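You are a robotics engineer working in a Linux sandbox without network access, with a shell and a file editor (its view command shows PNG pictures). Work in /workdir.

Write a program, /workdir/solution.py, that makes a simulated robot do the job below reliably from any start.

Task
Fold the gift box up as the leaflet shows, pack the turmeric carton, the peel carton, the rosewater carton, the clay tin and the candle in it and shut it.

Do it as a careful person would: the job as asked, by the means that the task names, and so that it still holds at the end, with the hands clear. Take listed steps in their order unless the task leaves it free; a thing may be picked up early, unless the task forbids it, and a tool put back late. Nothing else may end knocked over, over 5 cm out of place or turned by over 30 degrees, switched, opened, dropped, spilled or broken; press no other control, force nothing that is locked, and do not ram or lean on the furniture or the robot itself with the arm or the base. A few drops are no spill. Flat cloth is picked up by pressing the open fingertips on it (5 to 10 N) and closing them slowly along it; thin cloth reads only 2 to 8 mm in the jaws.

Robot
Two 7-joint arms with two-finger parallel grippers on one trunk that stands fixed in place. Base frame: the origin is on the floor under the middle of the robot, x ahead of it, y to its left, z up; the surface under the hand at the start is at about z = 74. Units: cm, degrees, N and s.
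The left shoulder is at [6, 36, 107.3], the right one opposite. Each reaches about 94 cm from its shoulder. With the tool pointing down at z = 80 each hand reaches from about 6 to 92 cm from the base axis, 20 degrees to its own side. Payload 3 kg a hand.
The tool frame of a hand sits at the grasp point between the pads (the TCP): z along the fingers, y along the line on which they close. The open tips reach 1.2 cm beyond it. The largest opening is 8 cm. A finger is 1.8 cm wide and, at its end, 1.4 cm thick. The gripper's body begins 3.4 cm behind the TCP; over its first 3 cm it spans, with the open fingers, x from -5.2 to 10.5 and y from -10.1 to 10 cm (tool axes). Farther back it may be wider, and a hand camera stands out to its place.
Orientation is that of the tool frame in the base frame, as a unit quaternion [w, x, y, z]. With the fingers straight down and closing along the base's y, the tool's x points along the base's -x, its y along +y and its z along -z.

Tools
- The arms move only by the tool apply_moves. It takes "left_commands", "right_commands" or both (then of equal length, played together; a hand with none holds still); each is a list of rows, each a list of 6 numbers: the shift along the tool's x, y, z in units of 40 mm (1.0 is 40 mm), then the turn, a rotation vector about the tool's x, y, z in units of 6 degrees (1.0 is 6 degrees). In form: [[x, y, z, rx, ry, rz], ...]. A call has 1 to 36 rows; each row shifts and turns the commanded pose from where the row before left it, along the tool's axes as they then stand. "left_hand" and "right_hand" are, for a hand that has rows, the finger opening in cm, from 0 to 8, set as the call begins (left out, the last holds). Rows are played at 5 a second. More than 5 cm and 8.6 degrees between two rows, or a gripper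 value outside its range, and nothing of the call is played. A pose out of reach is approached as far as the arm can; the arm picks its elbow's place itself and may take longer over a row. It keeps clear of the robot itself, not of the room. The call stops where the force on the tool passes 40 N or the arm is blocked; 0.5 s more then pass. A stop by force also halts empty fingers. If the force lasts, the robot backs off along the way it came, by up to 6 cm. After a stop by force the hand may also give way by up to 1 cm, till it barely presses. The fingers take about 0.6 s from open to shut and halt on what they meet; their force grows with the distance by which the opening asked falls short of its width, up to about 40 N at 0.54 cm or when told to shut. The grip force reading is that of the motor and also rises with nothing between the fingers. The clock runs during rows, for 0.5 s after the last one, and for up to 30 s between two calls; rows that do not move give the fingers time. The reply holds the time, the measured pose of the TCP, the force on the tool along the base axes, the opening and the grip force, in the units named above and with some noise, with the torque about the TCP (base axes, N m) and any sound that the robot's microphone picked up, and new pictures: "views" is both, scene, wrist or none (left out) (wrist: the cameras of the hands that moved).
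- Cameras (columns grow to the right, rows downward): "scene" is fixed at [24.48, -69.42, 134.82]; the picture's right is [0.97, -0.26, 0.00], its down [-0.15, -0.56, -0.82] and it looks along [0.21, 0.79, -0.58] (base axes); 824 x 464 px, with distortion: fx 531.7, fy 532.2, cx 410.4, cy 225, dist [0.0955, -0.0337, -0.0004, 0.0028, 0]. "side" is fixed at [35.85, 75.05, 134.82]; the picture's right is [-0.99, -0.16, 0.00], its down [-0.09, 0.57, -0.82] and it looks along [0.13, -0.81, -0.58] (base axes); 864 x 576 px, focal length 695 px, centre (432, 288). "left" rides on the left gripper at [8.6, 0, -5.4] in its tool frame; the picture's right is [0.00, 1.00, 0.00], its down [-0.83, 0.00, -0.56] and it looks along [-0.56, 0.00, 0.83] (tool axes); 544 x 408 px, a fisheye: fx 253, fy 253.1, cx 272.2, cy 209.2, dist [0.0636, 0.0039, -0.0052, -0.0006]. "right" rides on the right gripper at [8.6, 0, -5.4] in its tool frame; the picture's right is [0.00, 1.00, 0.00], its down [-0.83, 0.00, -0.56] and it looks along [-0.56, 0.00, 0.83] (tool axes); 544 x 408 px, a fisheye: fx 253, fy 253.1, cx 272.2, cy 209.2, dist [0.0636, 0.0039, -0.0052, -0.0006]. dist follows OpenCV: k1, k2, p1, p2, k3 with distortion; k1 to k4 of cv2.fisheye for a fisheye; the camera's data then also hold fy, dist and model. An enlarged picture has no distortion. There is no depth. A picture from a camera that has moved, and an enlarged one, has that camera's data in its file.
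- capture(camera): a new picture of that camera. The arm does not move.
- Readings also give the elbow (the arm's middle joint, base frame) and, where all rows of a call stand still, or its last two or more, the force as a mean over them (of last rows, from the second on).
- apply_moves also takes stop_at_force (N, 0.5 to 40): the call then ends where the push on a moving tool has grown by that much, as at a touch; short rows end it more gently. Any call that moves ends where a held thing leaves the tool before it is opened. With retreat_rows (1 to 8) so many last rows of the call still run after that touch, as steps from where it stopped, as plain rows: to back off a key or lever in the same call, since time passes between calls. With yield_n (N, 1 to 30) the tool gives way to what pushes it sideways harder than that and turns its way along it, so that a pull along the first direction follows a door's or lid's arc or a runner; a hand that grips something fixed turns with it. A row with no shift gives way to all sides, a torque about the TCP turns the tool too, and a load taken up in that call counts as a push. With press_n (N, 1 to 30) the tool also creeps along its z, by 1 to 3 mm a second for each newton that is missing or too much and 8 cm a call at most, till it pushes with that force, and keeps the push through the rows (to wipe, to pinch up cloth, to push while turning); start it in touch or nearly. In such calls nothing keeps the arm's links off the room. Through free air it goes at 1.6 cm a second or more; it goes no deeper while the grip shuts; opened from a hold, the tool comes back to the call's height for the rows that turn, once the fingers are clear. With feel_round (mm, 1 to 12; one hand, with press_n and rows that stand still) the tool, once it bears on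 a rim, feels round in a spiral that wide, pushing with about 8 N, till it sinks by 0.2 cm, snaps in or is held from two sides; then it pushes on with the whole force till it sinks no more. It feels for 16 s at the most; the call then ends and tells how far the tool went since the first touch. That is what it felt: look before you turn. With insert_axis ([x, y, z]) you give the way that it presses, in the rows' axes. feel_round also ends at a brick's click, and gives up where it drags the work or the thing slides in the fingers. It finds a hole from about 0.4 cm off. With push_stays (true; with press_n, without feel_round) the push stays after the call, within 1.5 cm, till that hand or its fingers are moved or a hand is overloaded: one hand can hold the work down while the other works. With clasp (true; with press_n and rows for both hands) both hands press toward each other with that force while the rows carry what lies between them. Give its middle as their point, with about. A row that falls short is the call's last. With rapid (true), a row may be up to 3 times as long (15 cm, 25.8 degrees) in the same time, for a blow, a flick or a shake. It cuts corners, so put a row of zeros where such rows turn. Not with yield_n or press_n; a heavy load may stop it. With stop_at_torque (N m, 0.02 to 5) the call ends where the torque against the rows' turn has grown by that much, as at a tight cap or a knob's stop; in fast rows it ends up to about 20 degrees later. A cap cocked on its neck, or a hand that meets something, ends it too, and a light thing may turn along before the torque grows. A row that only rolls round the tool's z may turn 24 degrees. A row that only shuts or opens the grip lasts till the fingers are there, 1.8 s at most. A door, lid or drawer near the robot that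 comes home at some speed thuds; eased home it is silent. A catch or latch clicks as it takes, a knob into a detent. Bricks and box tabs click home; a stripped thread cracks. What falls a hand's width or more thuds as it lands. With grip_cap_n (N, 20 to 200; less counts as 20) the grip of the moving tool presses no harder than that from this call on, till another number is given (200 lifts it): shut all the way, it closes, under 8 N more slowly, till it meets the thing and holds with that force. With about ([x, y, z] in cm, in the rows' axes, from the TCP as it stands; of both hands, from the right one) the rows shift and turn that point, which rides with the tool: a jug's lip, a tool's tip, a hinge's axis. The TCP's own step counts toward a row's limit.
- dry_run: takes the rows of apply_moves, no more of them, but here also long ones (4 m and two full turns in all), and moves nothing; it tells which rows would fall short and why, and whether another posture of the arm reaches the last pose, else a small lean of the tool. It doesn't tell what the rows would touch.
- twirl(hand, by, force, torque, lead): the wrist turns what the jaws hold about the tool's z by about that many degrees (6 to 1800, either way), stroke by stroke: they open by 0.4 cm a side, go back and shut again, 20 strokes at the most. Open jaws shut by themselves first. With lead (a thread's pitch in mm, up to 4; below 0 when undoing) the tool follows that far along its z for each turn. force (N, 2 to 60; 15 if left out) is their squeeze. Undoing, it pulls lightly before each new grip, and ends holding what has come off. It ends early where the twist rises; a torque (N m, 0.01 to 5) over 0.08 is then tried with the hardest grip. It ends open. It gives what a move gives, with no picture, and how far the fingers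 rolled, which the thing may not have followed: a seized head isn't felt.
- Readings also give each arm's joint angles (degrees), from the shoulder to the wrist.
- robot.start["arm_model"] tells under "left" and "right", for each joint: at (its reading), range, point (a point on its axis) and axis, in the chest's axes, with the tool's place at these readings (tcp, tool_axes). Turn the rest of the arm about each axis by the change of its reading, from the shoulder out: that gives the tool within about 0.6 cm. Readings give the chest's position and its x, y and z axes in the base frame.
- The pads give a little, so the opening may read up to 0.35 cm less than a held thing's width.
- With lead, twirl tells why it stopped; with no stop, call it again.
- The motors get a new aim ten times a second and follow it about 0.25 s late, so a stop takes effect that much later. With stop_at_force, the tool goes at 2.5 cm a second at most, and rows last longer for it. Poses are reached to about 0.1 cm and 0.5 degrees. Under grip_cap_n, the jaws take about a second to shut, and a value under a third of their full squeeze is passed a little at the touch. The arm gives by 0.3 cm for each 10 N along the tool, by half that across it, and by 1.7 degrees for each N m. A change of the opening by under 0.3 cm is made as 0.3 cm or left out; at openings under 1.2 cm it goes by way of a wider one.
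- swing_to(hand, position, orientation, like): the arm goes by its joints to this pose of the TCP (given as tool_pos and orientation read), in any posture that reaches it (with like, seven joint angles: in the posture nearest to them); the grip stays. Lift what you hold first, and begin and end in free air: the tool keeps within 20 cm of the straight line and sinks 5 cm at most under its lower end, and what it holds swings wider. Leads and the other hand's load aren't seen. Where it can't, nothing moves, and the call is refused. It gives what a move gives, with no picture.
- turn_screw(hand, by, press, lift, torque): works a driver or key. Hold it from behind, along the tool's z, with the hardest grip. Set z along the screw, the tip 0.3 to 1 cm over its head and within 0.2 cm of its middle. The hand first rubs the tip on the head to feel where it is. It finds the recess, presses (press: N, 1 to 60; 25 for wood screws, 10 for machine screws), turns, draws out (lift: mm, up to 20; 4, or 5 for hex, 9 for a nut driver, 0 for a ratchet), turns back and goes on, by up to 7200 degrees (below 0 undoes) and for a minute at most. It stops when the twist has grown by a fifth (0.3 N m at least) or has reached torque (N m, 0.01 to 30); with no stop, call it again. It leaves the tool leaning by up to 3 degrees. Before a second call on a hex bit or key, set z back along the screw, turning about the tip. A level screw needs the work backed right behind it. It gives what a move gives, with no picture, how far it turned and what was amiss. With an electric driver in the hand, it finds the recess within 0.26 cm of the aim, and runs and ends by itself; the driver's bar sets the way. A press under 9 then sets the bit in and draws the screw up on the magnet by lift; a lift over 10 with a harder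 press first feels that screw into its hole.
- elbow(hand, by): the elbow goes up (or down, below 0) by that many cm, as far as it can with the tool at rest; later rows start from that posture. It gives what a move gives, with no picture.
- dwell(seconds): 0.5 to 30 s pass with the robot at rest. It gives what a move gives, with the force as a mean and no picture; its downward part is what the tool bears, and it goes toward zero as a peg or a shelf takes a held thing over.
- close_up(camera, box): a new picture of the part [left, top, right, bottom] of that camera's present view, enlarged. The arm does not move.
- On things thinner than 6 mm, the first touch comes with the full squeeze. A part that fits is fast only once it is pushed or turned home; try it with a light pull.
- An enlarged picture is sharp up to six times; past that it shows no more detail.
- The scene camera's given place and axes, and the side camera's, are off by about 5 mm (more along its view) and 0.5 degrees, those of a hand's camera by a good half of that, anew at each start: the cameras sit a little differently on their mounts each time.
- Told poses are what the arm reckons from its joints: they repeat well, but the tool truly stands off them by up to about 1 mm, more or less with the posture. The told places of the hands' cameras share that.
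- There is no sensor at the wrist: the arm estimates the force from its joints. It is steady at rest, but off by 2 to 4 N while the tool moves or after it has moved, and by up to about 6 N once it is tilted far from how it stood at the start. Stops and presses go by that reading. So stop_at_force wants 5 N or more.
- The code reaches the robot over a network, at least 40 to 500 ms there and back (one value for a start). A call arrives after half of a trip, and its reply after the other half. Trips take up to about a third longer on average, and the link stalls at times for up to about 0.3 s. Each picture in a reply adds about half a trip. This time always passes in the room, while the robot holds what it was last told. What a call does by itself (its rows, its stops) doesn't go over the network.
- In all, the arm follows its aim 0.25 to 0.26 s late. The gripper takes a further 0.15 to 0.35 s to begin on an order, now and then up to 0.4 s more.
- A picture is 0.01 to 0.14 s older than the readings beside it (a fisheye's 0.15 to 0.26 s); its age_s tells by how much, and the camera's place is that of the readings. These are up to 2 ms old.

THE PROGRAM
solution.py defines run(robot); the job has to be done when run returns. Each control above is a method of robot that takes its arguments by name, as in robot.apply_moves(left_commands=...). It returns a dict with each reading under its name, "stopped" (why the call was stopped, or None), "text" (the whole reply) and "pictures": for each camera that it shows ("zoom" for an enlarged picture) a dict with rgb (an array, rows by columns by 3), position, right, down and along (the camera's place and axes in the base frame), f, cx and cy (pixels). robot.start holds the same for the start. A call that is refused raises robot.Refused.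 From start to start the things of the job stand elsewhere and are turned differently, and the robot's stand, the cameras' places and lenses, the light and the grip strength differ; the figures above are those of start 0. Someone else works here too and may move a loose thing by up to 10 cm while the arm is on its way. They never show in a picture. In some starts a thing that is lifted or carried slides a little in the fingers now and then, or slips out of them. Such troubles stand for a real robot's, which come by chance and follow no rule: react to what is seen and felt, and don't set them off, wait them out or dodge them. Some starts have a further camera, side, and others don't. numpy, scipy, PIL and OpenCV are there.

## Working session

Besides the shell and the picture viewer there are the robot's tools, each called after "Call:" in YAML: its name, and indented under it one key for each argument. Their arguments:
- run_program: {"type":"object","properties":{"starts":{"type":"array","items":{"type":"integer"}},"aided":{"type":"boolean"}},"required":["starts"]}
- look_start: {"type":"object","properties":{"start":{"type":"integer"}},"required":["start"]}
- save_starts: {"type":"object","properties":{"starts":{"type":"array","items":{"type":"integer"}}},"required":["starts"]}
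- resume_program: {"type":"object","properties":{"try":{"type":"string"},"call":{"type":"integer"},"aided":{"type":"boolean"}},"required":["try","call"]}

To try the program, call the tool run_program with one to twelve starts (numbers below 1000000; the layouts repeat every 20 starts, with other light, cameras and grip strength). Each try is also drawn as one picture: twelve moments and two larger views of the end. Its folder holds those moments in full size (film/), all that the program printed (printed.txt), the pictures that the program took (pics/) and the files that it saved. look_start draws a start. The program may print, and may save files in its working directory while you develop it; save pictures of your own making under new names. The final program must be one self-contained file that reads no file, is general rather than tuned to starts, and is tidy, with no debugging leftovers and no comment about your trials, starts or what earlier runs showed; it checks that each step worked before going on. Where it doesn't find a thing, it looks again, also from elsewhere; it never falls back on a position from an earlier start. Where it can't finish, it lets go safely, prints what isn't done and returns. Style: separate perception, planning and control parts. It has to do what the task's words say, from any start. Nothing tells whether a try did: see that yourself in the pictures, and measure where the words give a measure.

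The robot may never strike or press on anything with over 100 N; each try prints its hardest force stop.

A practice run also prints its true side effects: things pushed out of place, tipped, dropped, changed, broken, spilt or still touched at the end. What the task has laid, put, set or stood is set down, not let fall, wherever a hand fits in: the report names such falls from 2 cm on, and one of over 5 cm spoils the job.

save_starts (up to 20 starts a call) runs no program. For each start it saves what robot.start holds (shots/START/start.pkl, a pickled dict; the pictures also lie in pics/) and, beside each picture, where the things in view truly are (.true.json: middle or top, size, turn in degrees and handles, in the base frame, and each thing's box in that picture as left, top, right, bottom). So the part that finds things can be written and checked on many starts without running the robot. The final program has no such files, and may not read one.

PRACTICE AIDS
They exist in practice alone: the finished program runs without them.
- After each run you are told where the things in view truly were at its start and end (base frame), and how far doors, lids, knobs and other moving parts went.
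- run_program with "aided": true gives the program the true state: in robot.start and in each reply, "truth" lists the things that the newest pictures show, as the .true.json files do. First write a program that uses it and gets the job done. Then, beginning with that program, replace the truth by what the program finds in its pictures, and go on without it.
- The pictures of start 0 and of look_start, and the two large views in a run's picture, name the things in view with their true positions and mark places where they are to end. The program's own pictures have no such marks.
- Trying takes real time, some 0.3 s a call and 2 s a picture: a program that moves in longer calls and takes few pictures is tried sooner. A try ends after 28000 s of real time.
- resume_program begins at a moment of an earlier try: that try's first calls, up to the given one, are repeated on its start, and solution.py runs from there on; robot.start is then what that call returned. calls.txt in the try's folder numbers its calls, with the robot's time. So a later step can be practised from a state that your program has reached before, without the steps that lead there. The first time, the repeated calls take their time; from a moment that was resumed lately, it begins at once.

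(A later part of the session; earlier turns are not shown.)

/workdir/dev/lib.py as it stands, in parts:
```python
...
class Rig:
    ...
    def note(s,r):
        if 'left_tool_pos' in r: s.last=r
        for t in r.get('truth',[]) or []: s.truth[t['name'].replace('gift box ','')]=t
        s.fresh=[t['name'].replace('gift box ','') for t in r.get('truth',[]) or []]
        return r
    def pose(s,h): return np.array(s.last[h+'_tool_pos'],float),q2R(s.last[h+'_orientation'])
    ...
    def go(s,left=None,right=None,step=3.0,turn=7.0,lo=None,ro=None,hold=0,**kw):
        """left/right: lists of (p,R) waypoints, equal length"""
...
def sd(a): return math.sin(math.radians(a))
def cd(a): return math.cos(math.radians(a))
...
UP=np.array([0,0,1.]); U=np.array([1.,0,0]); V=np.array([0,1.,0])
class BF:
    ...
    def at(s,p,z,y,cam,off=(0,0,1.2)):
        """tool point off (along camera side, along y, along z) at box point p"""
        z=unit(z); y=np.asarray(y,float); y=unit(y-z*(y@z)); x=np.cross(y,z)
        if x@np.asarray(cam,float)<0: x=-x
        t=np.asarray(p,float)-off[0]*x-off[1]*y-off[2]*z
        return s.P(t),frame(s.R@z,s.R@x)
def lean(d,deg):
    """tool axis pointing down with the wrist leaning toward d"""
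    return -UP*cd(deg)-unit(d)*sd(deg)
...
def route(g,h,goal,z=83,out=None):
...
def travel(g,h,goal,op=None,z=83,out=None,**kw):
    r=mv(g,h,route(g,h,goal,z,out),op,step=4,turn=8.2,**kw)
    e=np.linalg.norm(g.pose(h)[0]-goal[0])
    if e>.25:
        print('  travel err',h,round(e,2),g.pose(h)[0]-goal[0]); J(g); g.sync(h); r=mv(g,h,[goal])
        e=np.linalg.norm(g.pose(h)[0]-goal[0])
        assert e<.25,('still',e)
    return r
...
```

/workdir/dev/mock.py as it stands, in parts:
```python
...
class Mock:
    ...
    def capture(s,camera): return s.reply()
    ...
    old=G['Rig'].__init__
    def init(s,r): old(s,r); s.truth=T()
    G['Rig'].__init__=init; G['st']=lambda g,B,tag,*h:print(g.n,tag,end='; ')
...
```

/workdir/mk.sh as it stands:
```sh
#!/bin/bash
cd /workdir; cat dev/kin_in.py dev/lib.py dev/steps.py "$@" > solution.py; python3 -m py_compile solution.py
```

View /workdir/v/o.png

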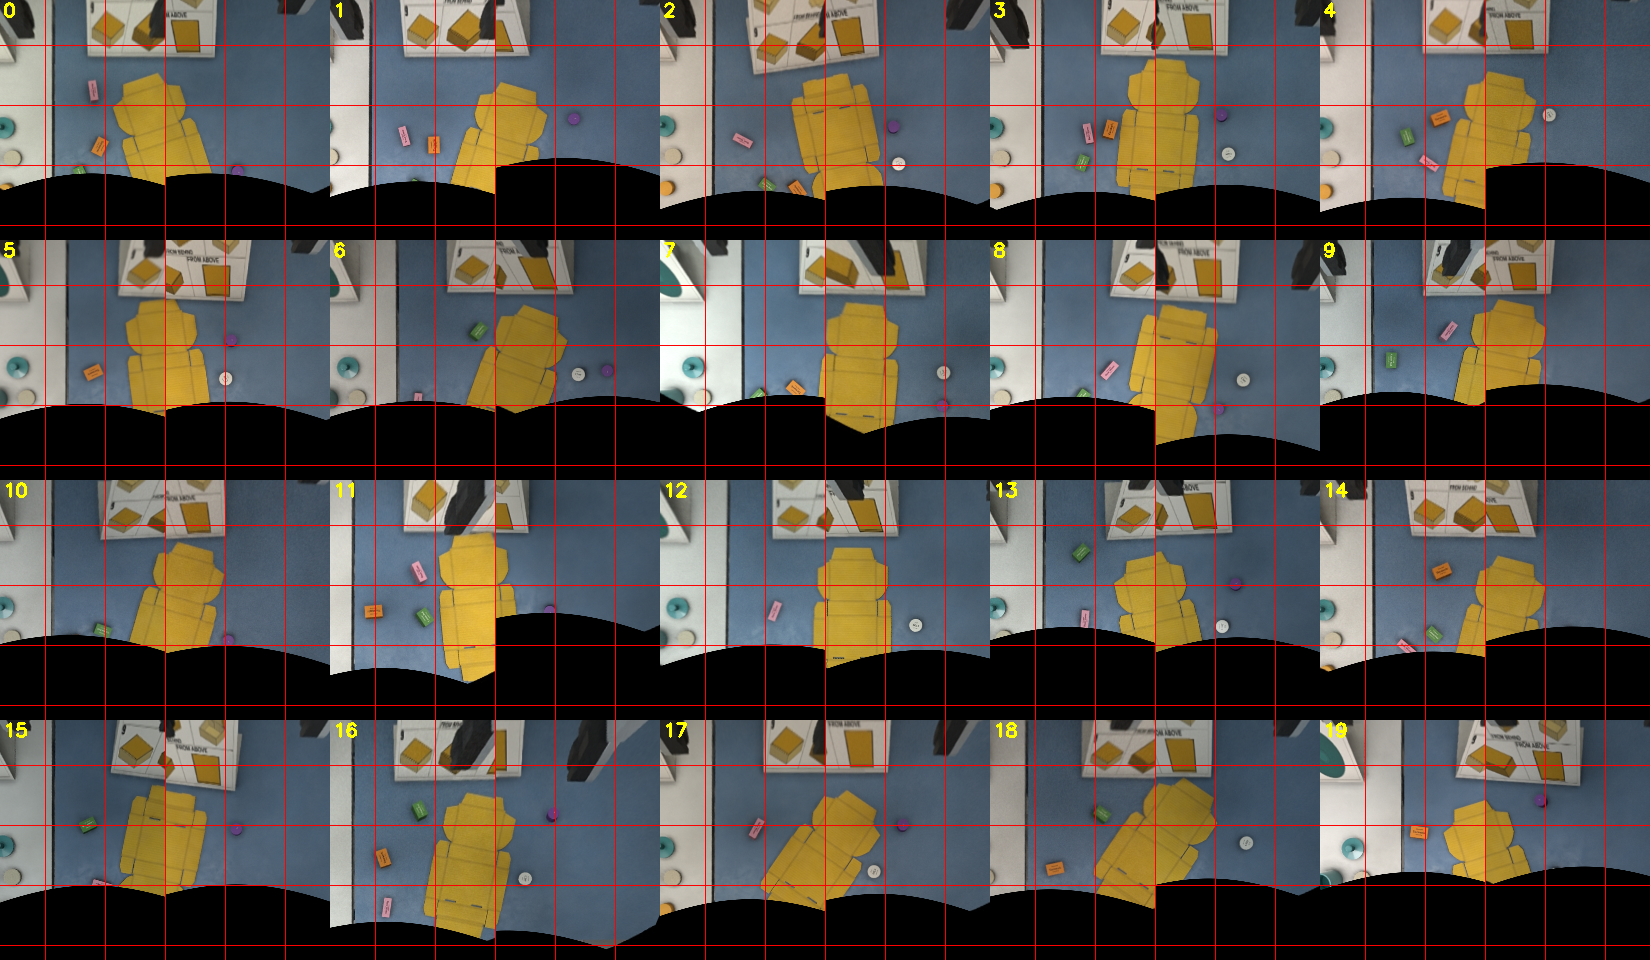

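```bash
cd /workdir && cat rect0.py; ls v; ls runs | head -12; python3 - <<'E'
import json,glob,numpy as np
T={}
for f in glob.glob('shots/12/pics/*.true.json'):
    for t in json.load(open(f))['things']: T[t['name']]=t
for k,t in T.items():
    if k.startswith('gift'): print(k,{a:b for a,b in t.items() if a not in('name','box')})
E
```

```text
import json,numpy as np,cv2
c=json.load(open('runs/002_start16/pics/002_zoom.json')); im=cv2.imread('runs/002_start16/pics/002_zoom.png')
print(c)
a=np.radians(-11.8); u=np.array([np.cos(a),np.sin(a),0]); v=np.array([-u[1],u[0],0]); o=np.array([41.1,9.4,74.3])
S=34
U,V=np.meshgrid(np.arange(-21,33,1/S),np.arange(16,-16,-1/S))
P=o+U[...,None]*u+V[...,None]*v-np.array(c['position'])
x=P@c['right']/(P@c['along'])*c['f']+c['cx']; y=P@c['down']/(P@c['along'])*c['f']+c['cy']
R=cv2.remap(im,x.astype('f'),y.astype('f'),cv2.INTER_CUBIC)
for k in range(-20,33,2):
    cv2.line(R,(int((k+21)*S),0),(int((k+21)*S),R.shape[0]),(255,255,255) if k%10 else (0,0,255),1); cv2.putText(R,str(k),(int((k+21)*S),12),0,.4,(0,0,0))
for k in range(-14,16,2):
    cv2.line(R,(0,int((16-k)*S)),(R.shape[1],int((16-k)*S)),(255,255,255) if k%10 else (0,0,255),1); cv2.putText(R,str(k),(0,int((16-k)*S)),0,.4,(0,0,0))
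cv2.imwrite('v/rect.png',R)
a.png
all.png
leaf.png
m.png
m1.png
m2.png
o.png
rect.png
002_start16
003_start16
004_start16
005_start3
006_start3
007_start3
008_start3
009_start3
010_start3
011_start3
012_start3
013_start3
gift box {'centre': [42.3, -9.1, 74.1], 'size': [16.3, 14.8, 0.3], 'yaw': -90.0, 'tilt': 0, 'foot_top_z': [74.0, 74.3]}
gift box inside {'top': [42.4, -9.1, 74.3], 'size': [13.6, 11.1], 'yaw': -90.0}
gift box right back ear {'centre': [52.0, -19.7, 74.1], 'handles': [[54.0, -19.3, 74.1]], 'moves': 'turns', 'axis': [0.0, -1.0, 0.0], 'pivot': [49.3, -19.8, 74.1], 'now': 0.0, 'shut_open': [90.0, 0.0]}
gift box right lid wing {'centre': [61.7, -18.7, 74.1], 'handles': [[62.8, -20.1, 74.1]], 'moves': 'turns', 'axis': [-1.0, 0.0, 0.0], 'pivot': [61.4, -16.9, 74.1], 'now': 0.0, 'shut_open': [90.0, 0.0]}
gift box right side {'centre': [42.2, -19.7, 74.1], 'moves': 'turns', 'axis': [-1.0, 0.0, 0.0], 'pivot': [42.2, -17.3, 74.1], 'now': -0.0, 'shut_open': [90.0, 0.0]}
gift box left back ear {'centre': [52.1, 1.4, 74.1], 'handles': [[54.1, 0.4, 74.1]], 'moves': 'turns', 'axis': [0.0, -1.0, 0.0], 'pivot': [49.4, 1.5, 74.1], 'now': 0.0, 'shut_open': [90.0, 0.0]}
gift box left lid wing {'centre': [61.7, 0.3, 74.1], 'handles': [[62.9, 1.7, 74.1]], 'moves': 'turns', 'axis': [1.0, 0.0, 0.0], 'pivot': [61.4, -1.5, 74.1], 'now': 0.0, 'shut_open': [90.0, 0.0]}
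gift box back wall {'centre': [52.1, -9.1, 74.1], 'moves': 'turns', 'axis': [0.0, -1.0, 0.0], 'pivot': [49.7, -9.1, 74.1], 'now': -0.0, 'shut_open': [90.0, 0.0]}
gift box lid {'centre': [61.4, -9.2, 74.1], 'moves': 'turns', 'axis': [0.0, -1.0, 0.0], 'pivot': [54.5, -9.2, 74.1], 'now': 0.0, 'shut_open': [90.0, 0.0]}
gift box right front ear {'centre': [32.2, -19.6, 74.1], 'handles': [[30.0, -19.2, 74.1]], 'moves': 'turns', 'axis': [0.0, 1.0, 0.0], 'pivot': [35.2, -19.7, 74.1], 'now': -0.0, 'shut_open': [90.0, 0.0]}
gift box left side {'centre': [42.3, 1.5, 74.1], 'moves': 'turns', 'axis': [1.0, 0.0, 0.0], 'pivot': [42.3, -1.0, 74.1], 'now': -0.0, 'shut_open': [90.0, 0.0]}
```

```bash
cd /workdir && ls runs/051_start3/pics | head; cat runs/051_start3/pics/*zoom.json | head -30; cat > dev/e40.py <<'E'
import pickle
def run(robot):
    g=Rig(robot); B=BF((45,0),0); out=[]
    def P(s,x,y,z,ps,ln=0):
        cam=np.array([-cd(ps),s*sd(ps),0]); return B.at((x-45,s*y,z),lean(-cam,ln),np.cross(cam,UP),cam,(0,0,0))
    def shot(*hs):
        for h in hs:
            r=g.note(robot.capture(camera=h)); out.append((h,r['pictures'][h],r.get('truth'),g.pose(h)))
    def both(*a):
        L=route(g,'left',P(1,*a),z=90); R=route(g,'right',P(-1,*a),z=90)
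        n=max(len(L),len(R)); g.go(left=L,right=R,step=4,turn=8.2); shot('left','right')
    both(45,26,30,90)
    both(45,14,25,90)
    both(36,20,22,10)
    both(54,20,22,170)
    g.go(left=route(g,'left',P(1,45,30,30,90),z=90),right=route(g,'right',P(-1,45,30,30,90),z=90),step=4,turn=8.2)
    t=g.truth['gift box']; T=BF(t['centre'],t['yaw']+90)
    for u in(-7,6,19):
        q=T.P((u,0,0))
        travel(g,'right',P(-1,q[0]+7,-q[1],16,0,25),z=90); shot('right')
    pickle.dump(out,open('views.pkl','wb'))
E
./mk.sh dev/e40.py; sed -i 's/s.truth=T()/s.truth=T({"gift box":{"centre":[45,0,74],"yaw":-90}})/' dev/mock.py; python3 dev/mock.py; rm -f views.pkl
```

```text
276_scene.json
276_scene.png
299_scene.json
299_scene.png
301_zoom.json
301_zoom.png
{"position": [25.75, -70.51, 133.7], "right": [0.9521, -0.3056, 0.0], "down": [-0.1687, -0.5256, -0.8339], "along": [0.2549, 0.794, -0.552], "f": 2605.8, "cx": 480.6, "cy": 8.4, "age_s": 0.045}  MOCK unreachable right 20.5 [ 26.  85.  11.  21.   0. 119.  29.]
  MOCK unreachable right 20.6 [ 27.  85.  13.  21.  -1. 119.  29.]
done
```

```bash
cd /workdir && sed -i 's/P(-1,q\[0\]+7,-q\[1\],16,0,25)/P(-1,q[0]+2,-q[1],14,0,0)/' dev/e40.py && ./mk.sh dev/e40.py; python3 dev/mock.py; rm -f views.pkl
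```

```text
done
```

Call:
run_program:
  starts: [0,2,7,17]
  aided: true

```text
start 0: the program ran to its end; ended at 29 s after 19 calls; force stops 0; side effects: none; picture: runs/052_start0/film.png
truly, at the start (base frame, cm): gift box middle [40.2, -0.8, 74.1], turned -72.0 degrees; turmeric carton middle [46.2, 22.1, 74.9], turned 153.0 degrees; gift box inside top [40.4, -0.7, 74.3], turned -72.0 degrees; peel carton middle [37.5, 28.2, 74.9], turned -155.0 degrees; rosewater carton middle [64.0, 24.2, 74.9], turned -172.0 degrees; clay tin middle [29.1, -24.7, 74.8], turned 159.0 degrees; candle middle [38.3, -23.6, 74.8], turned -138.0 degrees; gift box left lid wing middle [55.7, 14.3, 74.1], turned to 0.0 degrees (shut 90.0, open 0.0); gift box left back ear middle [46.2, 12.3, 74.1], turned to 0.0 degrees (shut 90.0, open 0.0); gift box right back ear middle [52.8, -7.8, 74.1], turned to 0.0 degrees (shut 90.0, open 0.0); gift box lid middle [58.4, 5.2, 74.1], turned to 0.0 degrees (shut 90.0, open 0.0); gift box right side middle [43.5, -10.8, 74.1], turned to -0.0 degrees (shut 90.0, open 0.0); gift box left side middle [36.9, 9.2, 74.1], turned to -0.0 degrees (shut 90.0, open 0.0); gift box lid flap middle [66.8, 7.9, 74.1], turned to 0.0 degrees (shut 90.0, open 0.0); gift box back wall middle [49.6, 2.3, 74.1], turned to -0.0 degrees (shut 90.0, open 0.0); gift box right lid wing middle [61.6, -3.8, 74.1], turned to 0.0 degrees (shut 90.0, open 0.0)
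truly, at the end (base frame, cm): gift box middle [40.2, -0.8, 74.1], turned -72.0 degrees; turmeric carton middle [46.2, 22.1, 74.9], turned 153.0 degrees; gift box inside top [40.4, -0.7, 74.3], turned -72.0 degrees; peel carton middle [37.5, 28.2, 74.9], turned -155.0 degrees; rosewater carton middle [64.0, 24.2, 74.9], turned -172.0 degrees; clay tin middle [29.1, -24.7, 74.8], turned 159.0 degrees; candle middle [38.3, -23.6, 74.8], turned -138.0 degrees; gift box lid middle [58.4, 5.2, 74.1], turned to 0.0 degrees (shut 90.0, open 0.0); gift box lid flap middle [66.8, 7.9, 74.1], turned to 0.0 degrees (shut 90.0, open 0.0); gift box right lid wing middle [61.6, -3.8, 74.1], turned to 0.0 degrees (shut 90.0, open 0.0); gift box left lid wing middle [55.7, 14.3, 74.1], turned to 0.0 degrees (shut 90.0, open 0.0); gift box back wall middle [49.6, 2.3, 74.1], turned to -0.0 degrees (shut 90.0, open 0.0); gift box right back ear middle [52.8, -7.8, 74.1], turned to 0.0 degrees (shut 90.0, open 0.0); gift box left back ear middle [46.2, 12.3, 74.1], turned to 0.0 degrees (shut 90.0, open 0.0); box leaflet middle [85.6, 4.9, 87.3], turned -91.0 degrees; gift box right side middle [43.5, -10.8, 74.1], turned to -0.0 degrees (shut 90.0, open 0.0)
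truly, parts that move: gift box left lid wing turns from 90 (shut) to 0 (open) degrees: 0 at the start, 0 to 0 on the way, 0 at the end; gift box left back ear turns from 90 (shut) to 0 (open) degrees: 0 at the start, 0 to 0 on the way, 0 at the end; gift box right back ear turns from 90 (shut) to 0 (open) degrees: 0 at the start, 0 to 0 on the way, 0 at the end; gift box lid turns from 90 (shut) to 0 (open) degrees: 0 at the start, 0 to 0 on the way, 0 at the end; gift box right side turns from 90 (shut) to 0 (open) degrees: -0 at the start, -0 to -0 on the way, -0 at the end; gift box left side turns from 90 (shut) to 0 (open) degrees: -0 at the start, -0 to -0 on the way, -0 at the end; gift box lid flap turns from 90 (shut) to 0 (open) degrees: 0 at the start, 0 to 0 on the way, 0 at the end; gift box back wall turns from 90 (shut) to 0 (open) degrees: -0 at the start, -0 to -0 on the way, -0 at the end

start 2: the program ran to its end; ended at 30 s after 19 calls; force stops 0; side effects: none; picture: runs/052_start2/film.png
truly, at the start (base frame, cm): gift box middle [51.6, -3.4, 74.1], turned 102.0 degrees; turmeric carton middle [31.6, 9.7, 74.9], turned 36.0 degrees; gift box inside top [51.4, -3.4, 74.3], turned 102.0 degrees; peel carton middle [32.9, 19.5, 74.9], turned -126.0 degrees; rosewater carton middle [47.5, 27.4, 74.9], turned 63.0 degrees; clay tin middle [40.5, -24.0, 74.8], turned 122.0 degrees; candle middle [52.4, -22.4, 74.8], turned -10.0 degrees; gift box left back ear middle [44.2, -15.7, 74.1], turned to 0.0 degrees (shut 90.0, open 0.0); gift box left side middle [53.8, -13.7, 74.1], turned to -0.0 degrees (shut 90.0, open 0.0); gift box back wall middle [42.0, -5.4, 74.1], turned to -0.0 degrees (shut 90.0, open 0.0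); gift box left lid wing middle [34.6, -16.7, 74.1], turned to 0.0 degrees (shut 90.0, open 0.0); gift box left front ear middle [63.6, -11.6, 74.1], turned to -0.0 degrees (shut 90.0, open 0.0); gift box right side middle [49.4, 7.0, 74.1], turned to -0.0 degrees (shut 90.0, open 0.0); gift box right front ear middle [59.2, 9.0, 74.1], turned to -0.0 degrees (shut 90.0, open 0.0); gift box lid middle [32.9, -7.4, 74.1], turned to 0.0 degrees (shut 90.0, open 0.0); gift box right back ear middle [39.8, 4.9, 74.1], turned to 0.0 degrees (shut 90.0, open 0.0)
truly, at the end (base frame, cm): gift box middle [51.6, -3.4, 74.1], turned 102.0 degrees; turmeric carton middle [31.6, 9.7, 74.9], turned 36.0 degrees; gift box inside top [51.4, -3.4, 74.3], turned 102.0 degrees; peel carton middle [32.9, 19.5, 74.9], turned -126.0 degrees; rosewater carton middle [47.5, 27.4, 74.9], turned 63.0 degrees; clay tin middle [40.5, -24.0, 74.8], turned 122.0 degrees; candle middle [52.4, -22.4, 74.8], turned -10.0 degrees; gift box lid middle [32.9, -7.4, 74.1], turned to 0.0 degrees (shut 90.0, open 0.0); gift box back wall middle [42.0, -5.4, 74.1], turned to -0.0 degrees (shut 90.0, open 0.0); gift box left lid wing middle [34.6, -16.7, 74.1], turned to 0.0 degrees (shut 90.0, open 0.0); gift box right lid wing middle [30.6, 1.9, 74.1], turned to 0.0 degrees (shut 90.0, open 0.0); gift box lid flap middle [24.2, -9.2, 74.1], turned to 0.0 degrees (shut 90.0, open 0.0); gift box left back ear middle [44.2, -15.7, 74.1], turned to 0.0 degrees (shut 90.0, open 0.0); gift box right back ear middle [39.8, 4.9, 74.1], turned to 0.0 degrees (shut 90.0, open 0.0); gift box left side middle [53.8, -13.7, 74.1], turned to -0.0 degrees (shut 90.0, open 0.0); gift box right side middle [49.4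, 7.0, 74.1], turned to -0.0 degrees (shut 90.0, open 0.0)
truly, parts that move: gift box left back ear turns from 90 (shut) to 0 (open) degrees: 0 at the start, 0 to 0 on the way, 0 at the end; gift box left side turns from 90 (shut) to 0 (open) degrees: -0 at the start, -0 to -0 on the way, -0 at the end; gift box back wall turns from 90 (shut) to 0 (open) degrees: -0 at the start, -0 to -0 on the way, -0 at the end; gift box left lid wing turns from 90 (shut) to 0 (open) degrees: 0 at the start, 0 to 0 on the way, 0 at the end; gift box left front ear turns from 90 (shut) to 0 (open) degrees: -0 at the start, -0 to -0 on the way, -0 at the end; gift box right side turns from 90 (shut) to 0 (open) degrees: -0 at the start, -0 to -0 on the way, -0 at the end; gift box right front ear turns from 90 (shut) to 0 (open) degrees: -0 at the start, -0 to -0 on the way, -0 at the end; gift box lid turns from 90 (shut) to 0 (open) degrees: 0 at the start, 0 to 0 on the way, 0 at the end

start 7: the program ran to its end; ended at 26 s after 19 calls; force stops 0; side effects: none; picture: runs/052_start7/film.png
truly, at the start (base frame, cm): gift box middle [43.2, -10.7, 74.1], turned -95.0 degrees; turmeric carton middle [45.3, 9.9, 74.9], turned 49.0 degrees; gift box inside top [43.4, -10.8, 74.3], turned -95.0 degrees; peel carton middle [42.9, 22.0, 74.9], turned 134.0 degrees; rosewater carton middle [31.1, 10.3, 74.9], turned -106.0 degrees; clay tin middle [50.4, -39.5, 74.8], turned 16.0 degrees; candle middle [39.8, -39.1, 74.8], turned -106.0 degrees; gift box left back ear middle [53.8, -1.0, 74.1], turned to 0.0 degrees (shut 90.0, open 0.0); gift box left lid wing middle [63.4, -2.9, 74.1], turned to 0.0 degrees (shut 90.0, open 0.0); gift box left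 side middle [44.1, -0.2, 74.1], turned to -0.0 degrees (shut 90.0, open 0.0); gift box right back ear middle [52.1, -22.1, 74.1], turned to 0.0 degrees (shut 90.0, open 0.0); gift box right side middle [42.4, -21.3, 74.1], turned to -0.0 degrees (shut 90.0, open 0.0); gift box right lid wing middle [61.8, -21.8, 74.1], turned to 0.0 degrees (shut 90.0, open 0.0); gift box back wall middle [53.0, -11.6, 74.1], turned to -0.0 degrees (shut 90.0, open 0.0); gift box lid middle [62.3, -12.3, 74.1], turned to 0.0 degrees (shut 90.0, open 0.0); gift box left front ear middle [34.1, 0.6, 74.1], turned to -0.0 degrees (shut 90.0, open 0.0)
truly, at the end (base frame, cm): gift box middle [43.2, -10.7, 74.1], turned -95.0 degrees; turmeric carton middle [45.3, 9.9, 74.9], turned 49.0 degrees; gift box inside top [43.4, -10.8, 74.3], turned -95.0 degrees; peel carton middle [42.9, 22.0, 74.9], turned 134.0 degrees; rosewater carton middle [31.1, 10.3, 74.9], turned -106.0 degrees; clay tin middle [50.4, -39.5, 74.8], turned 16.0 degrees; candle middle [39.8, -39.1, 74.8], turned -106.0 degrees; gift box lid middle [62.3, -12.3, 74.1], turned to 0.0 degrees (shut 90.0, open 0.0); gift box lid flap middle [71.1, -13.1, 74.1], turned to 0.0 degrees (shut 90.0, open 0.0); gift box left lid wing middle [63.4, -2.9, 74.1], turned to 0.0 degrees (shut 90.0, open 0.0); gift box right lid wing middle [61.8, -21.8, 74.1], turned to 0.0 degrees (shut 90.0, open 0.0); gift box back wall middle [53.0, -11.6, 74.1], turned to -0.0 degrees (shut 90.0, open 0.0); gift box left back ear middle [53.8, -1.0, 74.1], turned to 0.0 degrees (shut 90.0, open 0.0); gift box right back ear middle [52.1, -22.1, 74.1], turned to 0.0 degrees (shut 90.0, open 0.0); box leaflet middle [85.9, -12.4, 87.3], turned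 -91.0 degrees; gift box left side middle [44.1, -0.2, 74.1], turned to -0.0 degrees (shut 90.0, open 0.0)
truly, parts that move: gift box left back ear turns from 90 (shut) to 0 (open) degrees: 0 at the start, 0 to 0 on the way, 0 at the end; gift box left lid wing turns from 90 (shut) to 0 (open) degrees: 0 at the start, 0 to 0 on the way, 0 at the end; gift box left side turns from 90 (shut) to 0 (open) degrees: -0 at the start, -0 to -0 on the way, -0 at the end; gift box right back ear turns from 90 (shut) to 0 (open) degrees: 0 at the start, 0 to 0 on the way, 0 at the end; gift box right side turns from 90 (shut) to 0 (open) degrees: -0 at the start, -0 to -0 on the way, -0 at the end; gift box right lid wing turns from 90 (shut) to 0 (open) degrees: 0 at the start, 0 to 0 on the way, 0 at the end; gift box back wall turns from 90 (shut) to 0 (open) degrees: -0 at the start, -0 to -0 on the way, -0 at the end; gift box lid turns from 90 (shut) to 0 (open) degrees: 0 at the start, 0 to 0 on the way, 0 at the end

start 17: the program ran to its end; ended at 28 s after 19 calls; force stops 0; side effects: none; picture: runs/052_start17/film.png
truly, at the start (base frame, cm): gift box middle [43.4, 4.7, 74.1], turned -124.0 degrees; turmeric carton middle [26.0, 17.1, 74.9], turned -137.0 degrees; gift box inside top [43.5, 4.6, 74.3], turned -124.0 degrees; peel carton middle [32.1, 30.0, 74.9], turned 98.0 degrees; rosewater carton middle [58.2, 23.2, 74.9], turned 151.0 degrees; clay tin middle [44.2, -16.4, 74.8], turned 165.0 degrees; candle middle [59.4, -25.9, 74.8], turned 177.0 degrees; gift box right lid wing middle [54.0, -14.1, 74.1], turned to 0.0 degrees (shut 90.0, open 0.0); gift box right back ear middle [45.5, -9.5, 74.1], turned to 0.0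 degrees (shut 90.0, open 0.0); gift box left front ear middle [41.1, 19.1, 74.1], turned to -0.0 degrees (shut 90.0, open 0.0); gift box left side middle [49.4, 13.4, 74.1], turned to -0.0 degrees (shut 90.0, open 0.0); gift box lid middle [59.1, -6.1, 74.1], turned to 0.0 degrees (shut 90.0, open 0.0); gift box lid flap middle [66.4, -11.1, 74.1], turned to 0.0 degrees (shut 90.0, open 0.0); gift box back wall middle [51.5, -0.9, 74.1], turned to -0.0 degrees (shut 90.0, open 0.0); gift box left back ear middle [57.4, 7.9, 74.1], turned to 0.0 degrees (shut 90.0, open 0.0); gift box right side middle [37.4, -4.0, 74.1], turned to -0.0 degrees (shut 90.0, open 0.0)
truly, at the end (base frame, cm): gift box middle [43.4, 4.7, 74.1], turned -124.0 degrees; turmeric carton middle [26.0, 17.1, 74.9], turned -137.0 degrees; gift box inside top [43.5, 4.6, 74.3], turned -124.0 degrees; peel carton middle [32.1, 30.0, 74.9], turned 98.0 degrees; rosewater carton middle [58.2, 23.2, 74.9], turned 151.0 degrees; clay tin middle [44.2, -16.4, 74.8], turned 165.0 degrees; candle middle [59.4, -25.9, 74.8], turned 177.0 degrees; gift box lid middle [59.1, -6.1, 74.1], turned to 0.0 degrees (shut 90.0, open 0.0); gift box lid flap middle [66.4, -11.1, 74.1], turned to 0.0 degrees (shut 90.0, open 0.0); gift box left lid wing middle [64.8, 1.5, 74.1], turned to 0.0 degrees (shut 90.0, open 0.0); gift box right lid wing middle [54.0, -14.1, 74.1], turned to 0.0 degrees (shut 90.0, open 0.0); gift box back wall middle [51.5, -0.9, 74.1], turned to -0.0 degrees (shut 90.0, open 0.0); gift box left back ear middle [57.4, 7.9, 74.1], turned to 0.0 degrees (shut 90.0, open 0.0); gift box right back ear middle [45.5, -9.5, 74.1], turned to 0.0 degrees (shut 90.0, open 0.0); box leaflet middle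 [86.9, 0.0, 87.3], turned -90.0 degrees; gift box left side middle [49.4, 13.4, 74.1], turned to -0.0 degrees (shut 90.0, open 0.0)
truly, parts that move: gift box right lid wing turns from 90 (shut) to 0 (open) degrees: 0 at the start, 0 to 0 on the way, 0 at the end; gift box right back ear turns from 90 (shut) to 0 (open) degrees: 0 at the start, 0 to 0 on the way, 0 at the end; gift box left front ear turns from 90 (shut) to 0 (open) degrees: -0 at the start, -0 to -0 on the way, -0 at the end; gift box left side turns from 90 (shut) to 0 (open) degrees: -0 at the start, -0 to -0 on the way, -0 at the end; gift box lid turns from 90 (shut) to 0 (open) degrees: 0 at the start, 0 to 0 on the way, 0 at the end; gift box lid flap turns from 90 (shut) to 0 (open) degrees: 0 at the start, 0 to 0 on the way, 0 at the end; gift box back wall turns from 90 (shut) to 0 (open) degrees: -0 at the start, -0 to -0 on the way, -0 at the end; gift box left back ear turns from 90 (shut) to 0 (open) degrees: 0 at the start, 0 to 0 on the way, 0 at the end
```

```bash
cd /workdir && python3 - <<'E'
import pickle,numpy as np,cv2
V=pickle.load(open('runs/052_start17/views.pkl','rb')); W=pickle.load(open('runs/052_start2/views.pkl','rb'))
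ims=[V[i][1]['rgb'] for i in(0,1,2,4,7,9)]+[W[i][1]['rgb'] for i in(0,3,8)]
cv2.imwrite('v/m.png',np.vstack([np.hstack(ims[i:i+3]) for i in(0,3,6)])[...,::-1])
E
```

```text
(no output)
```

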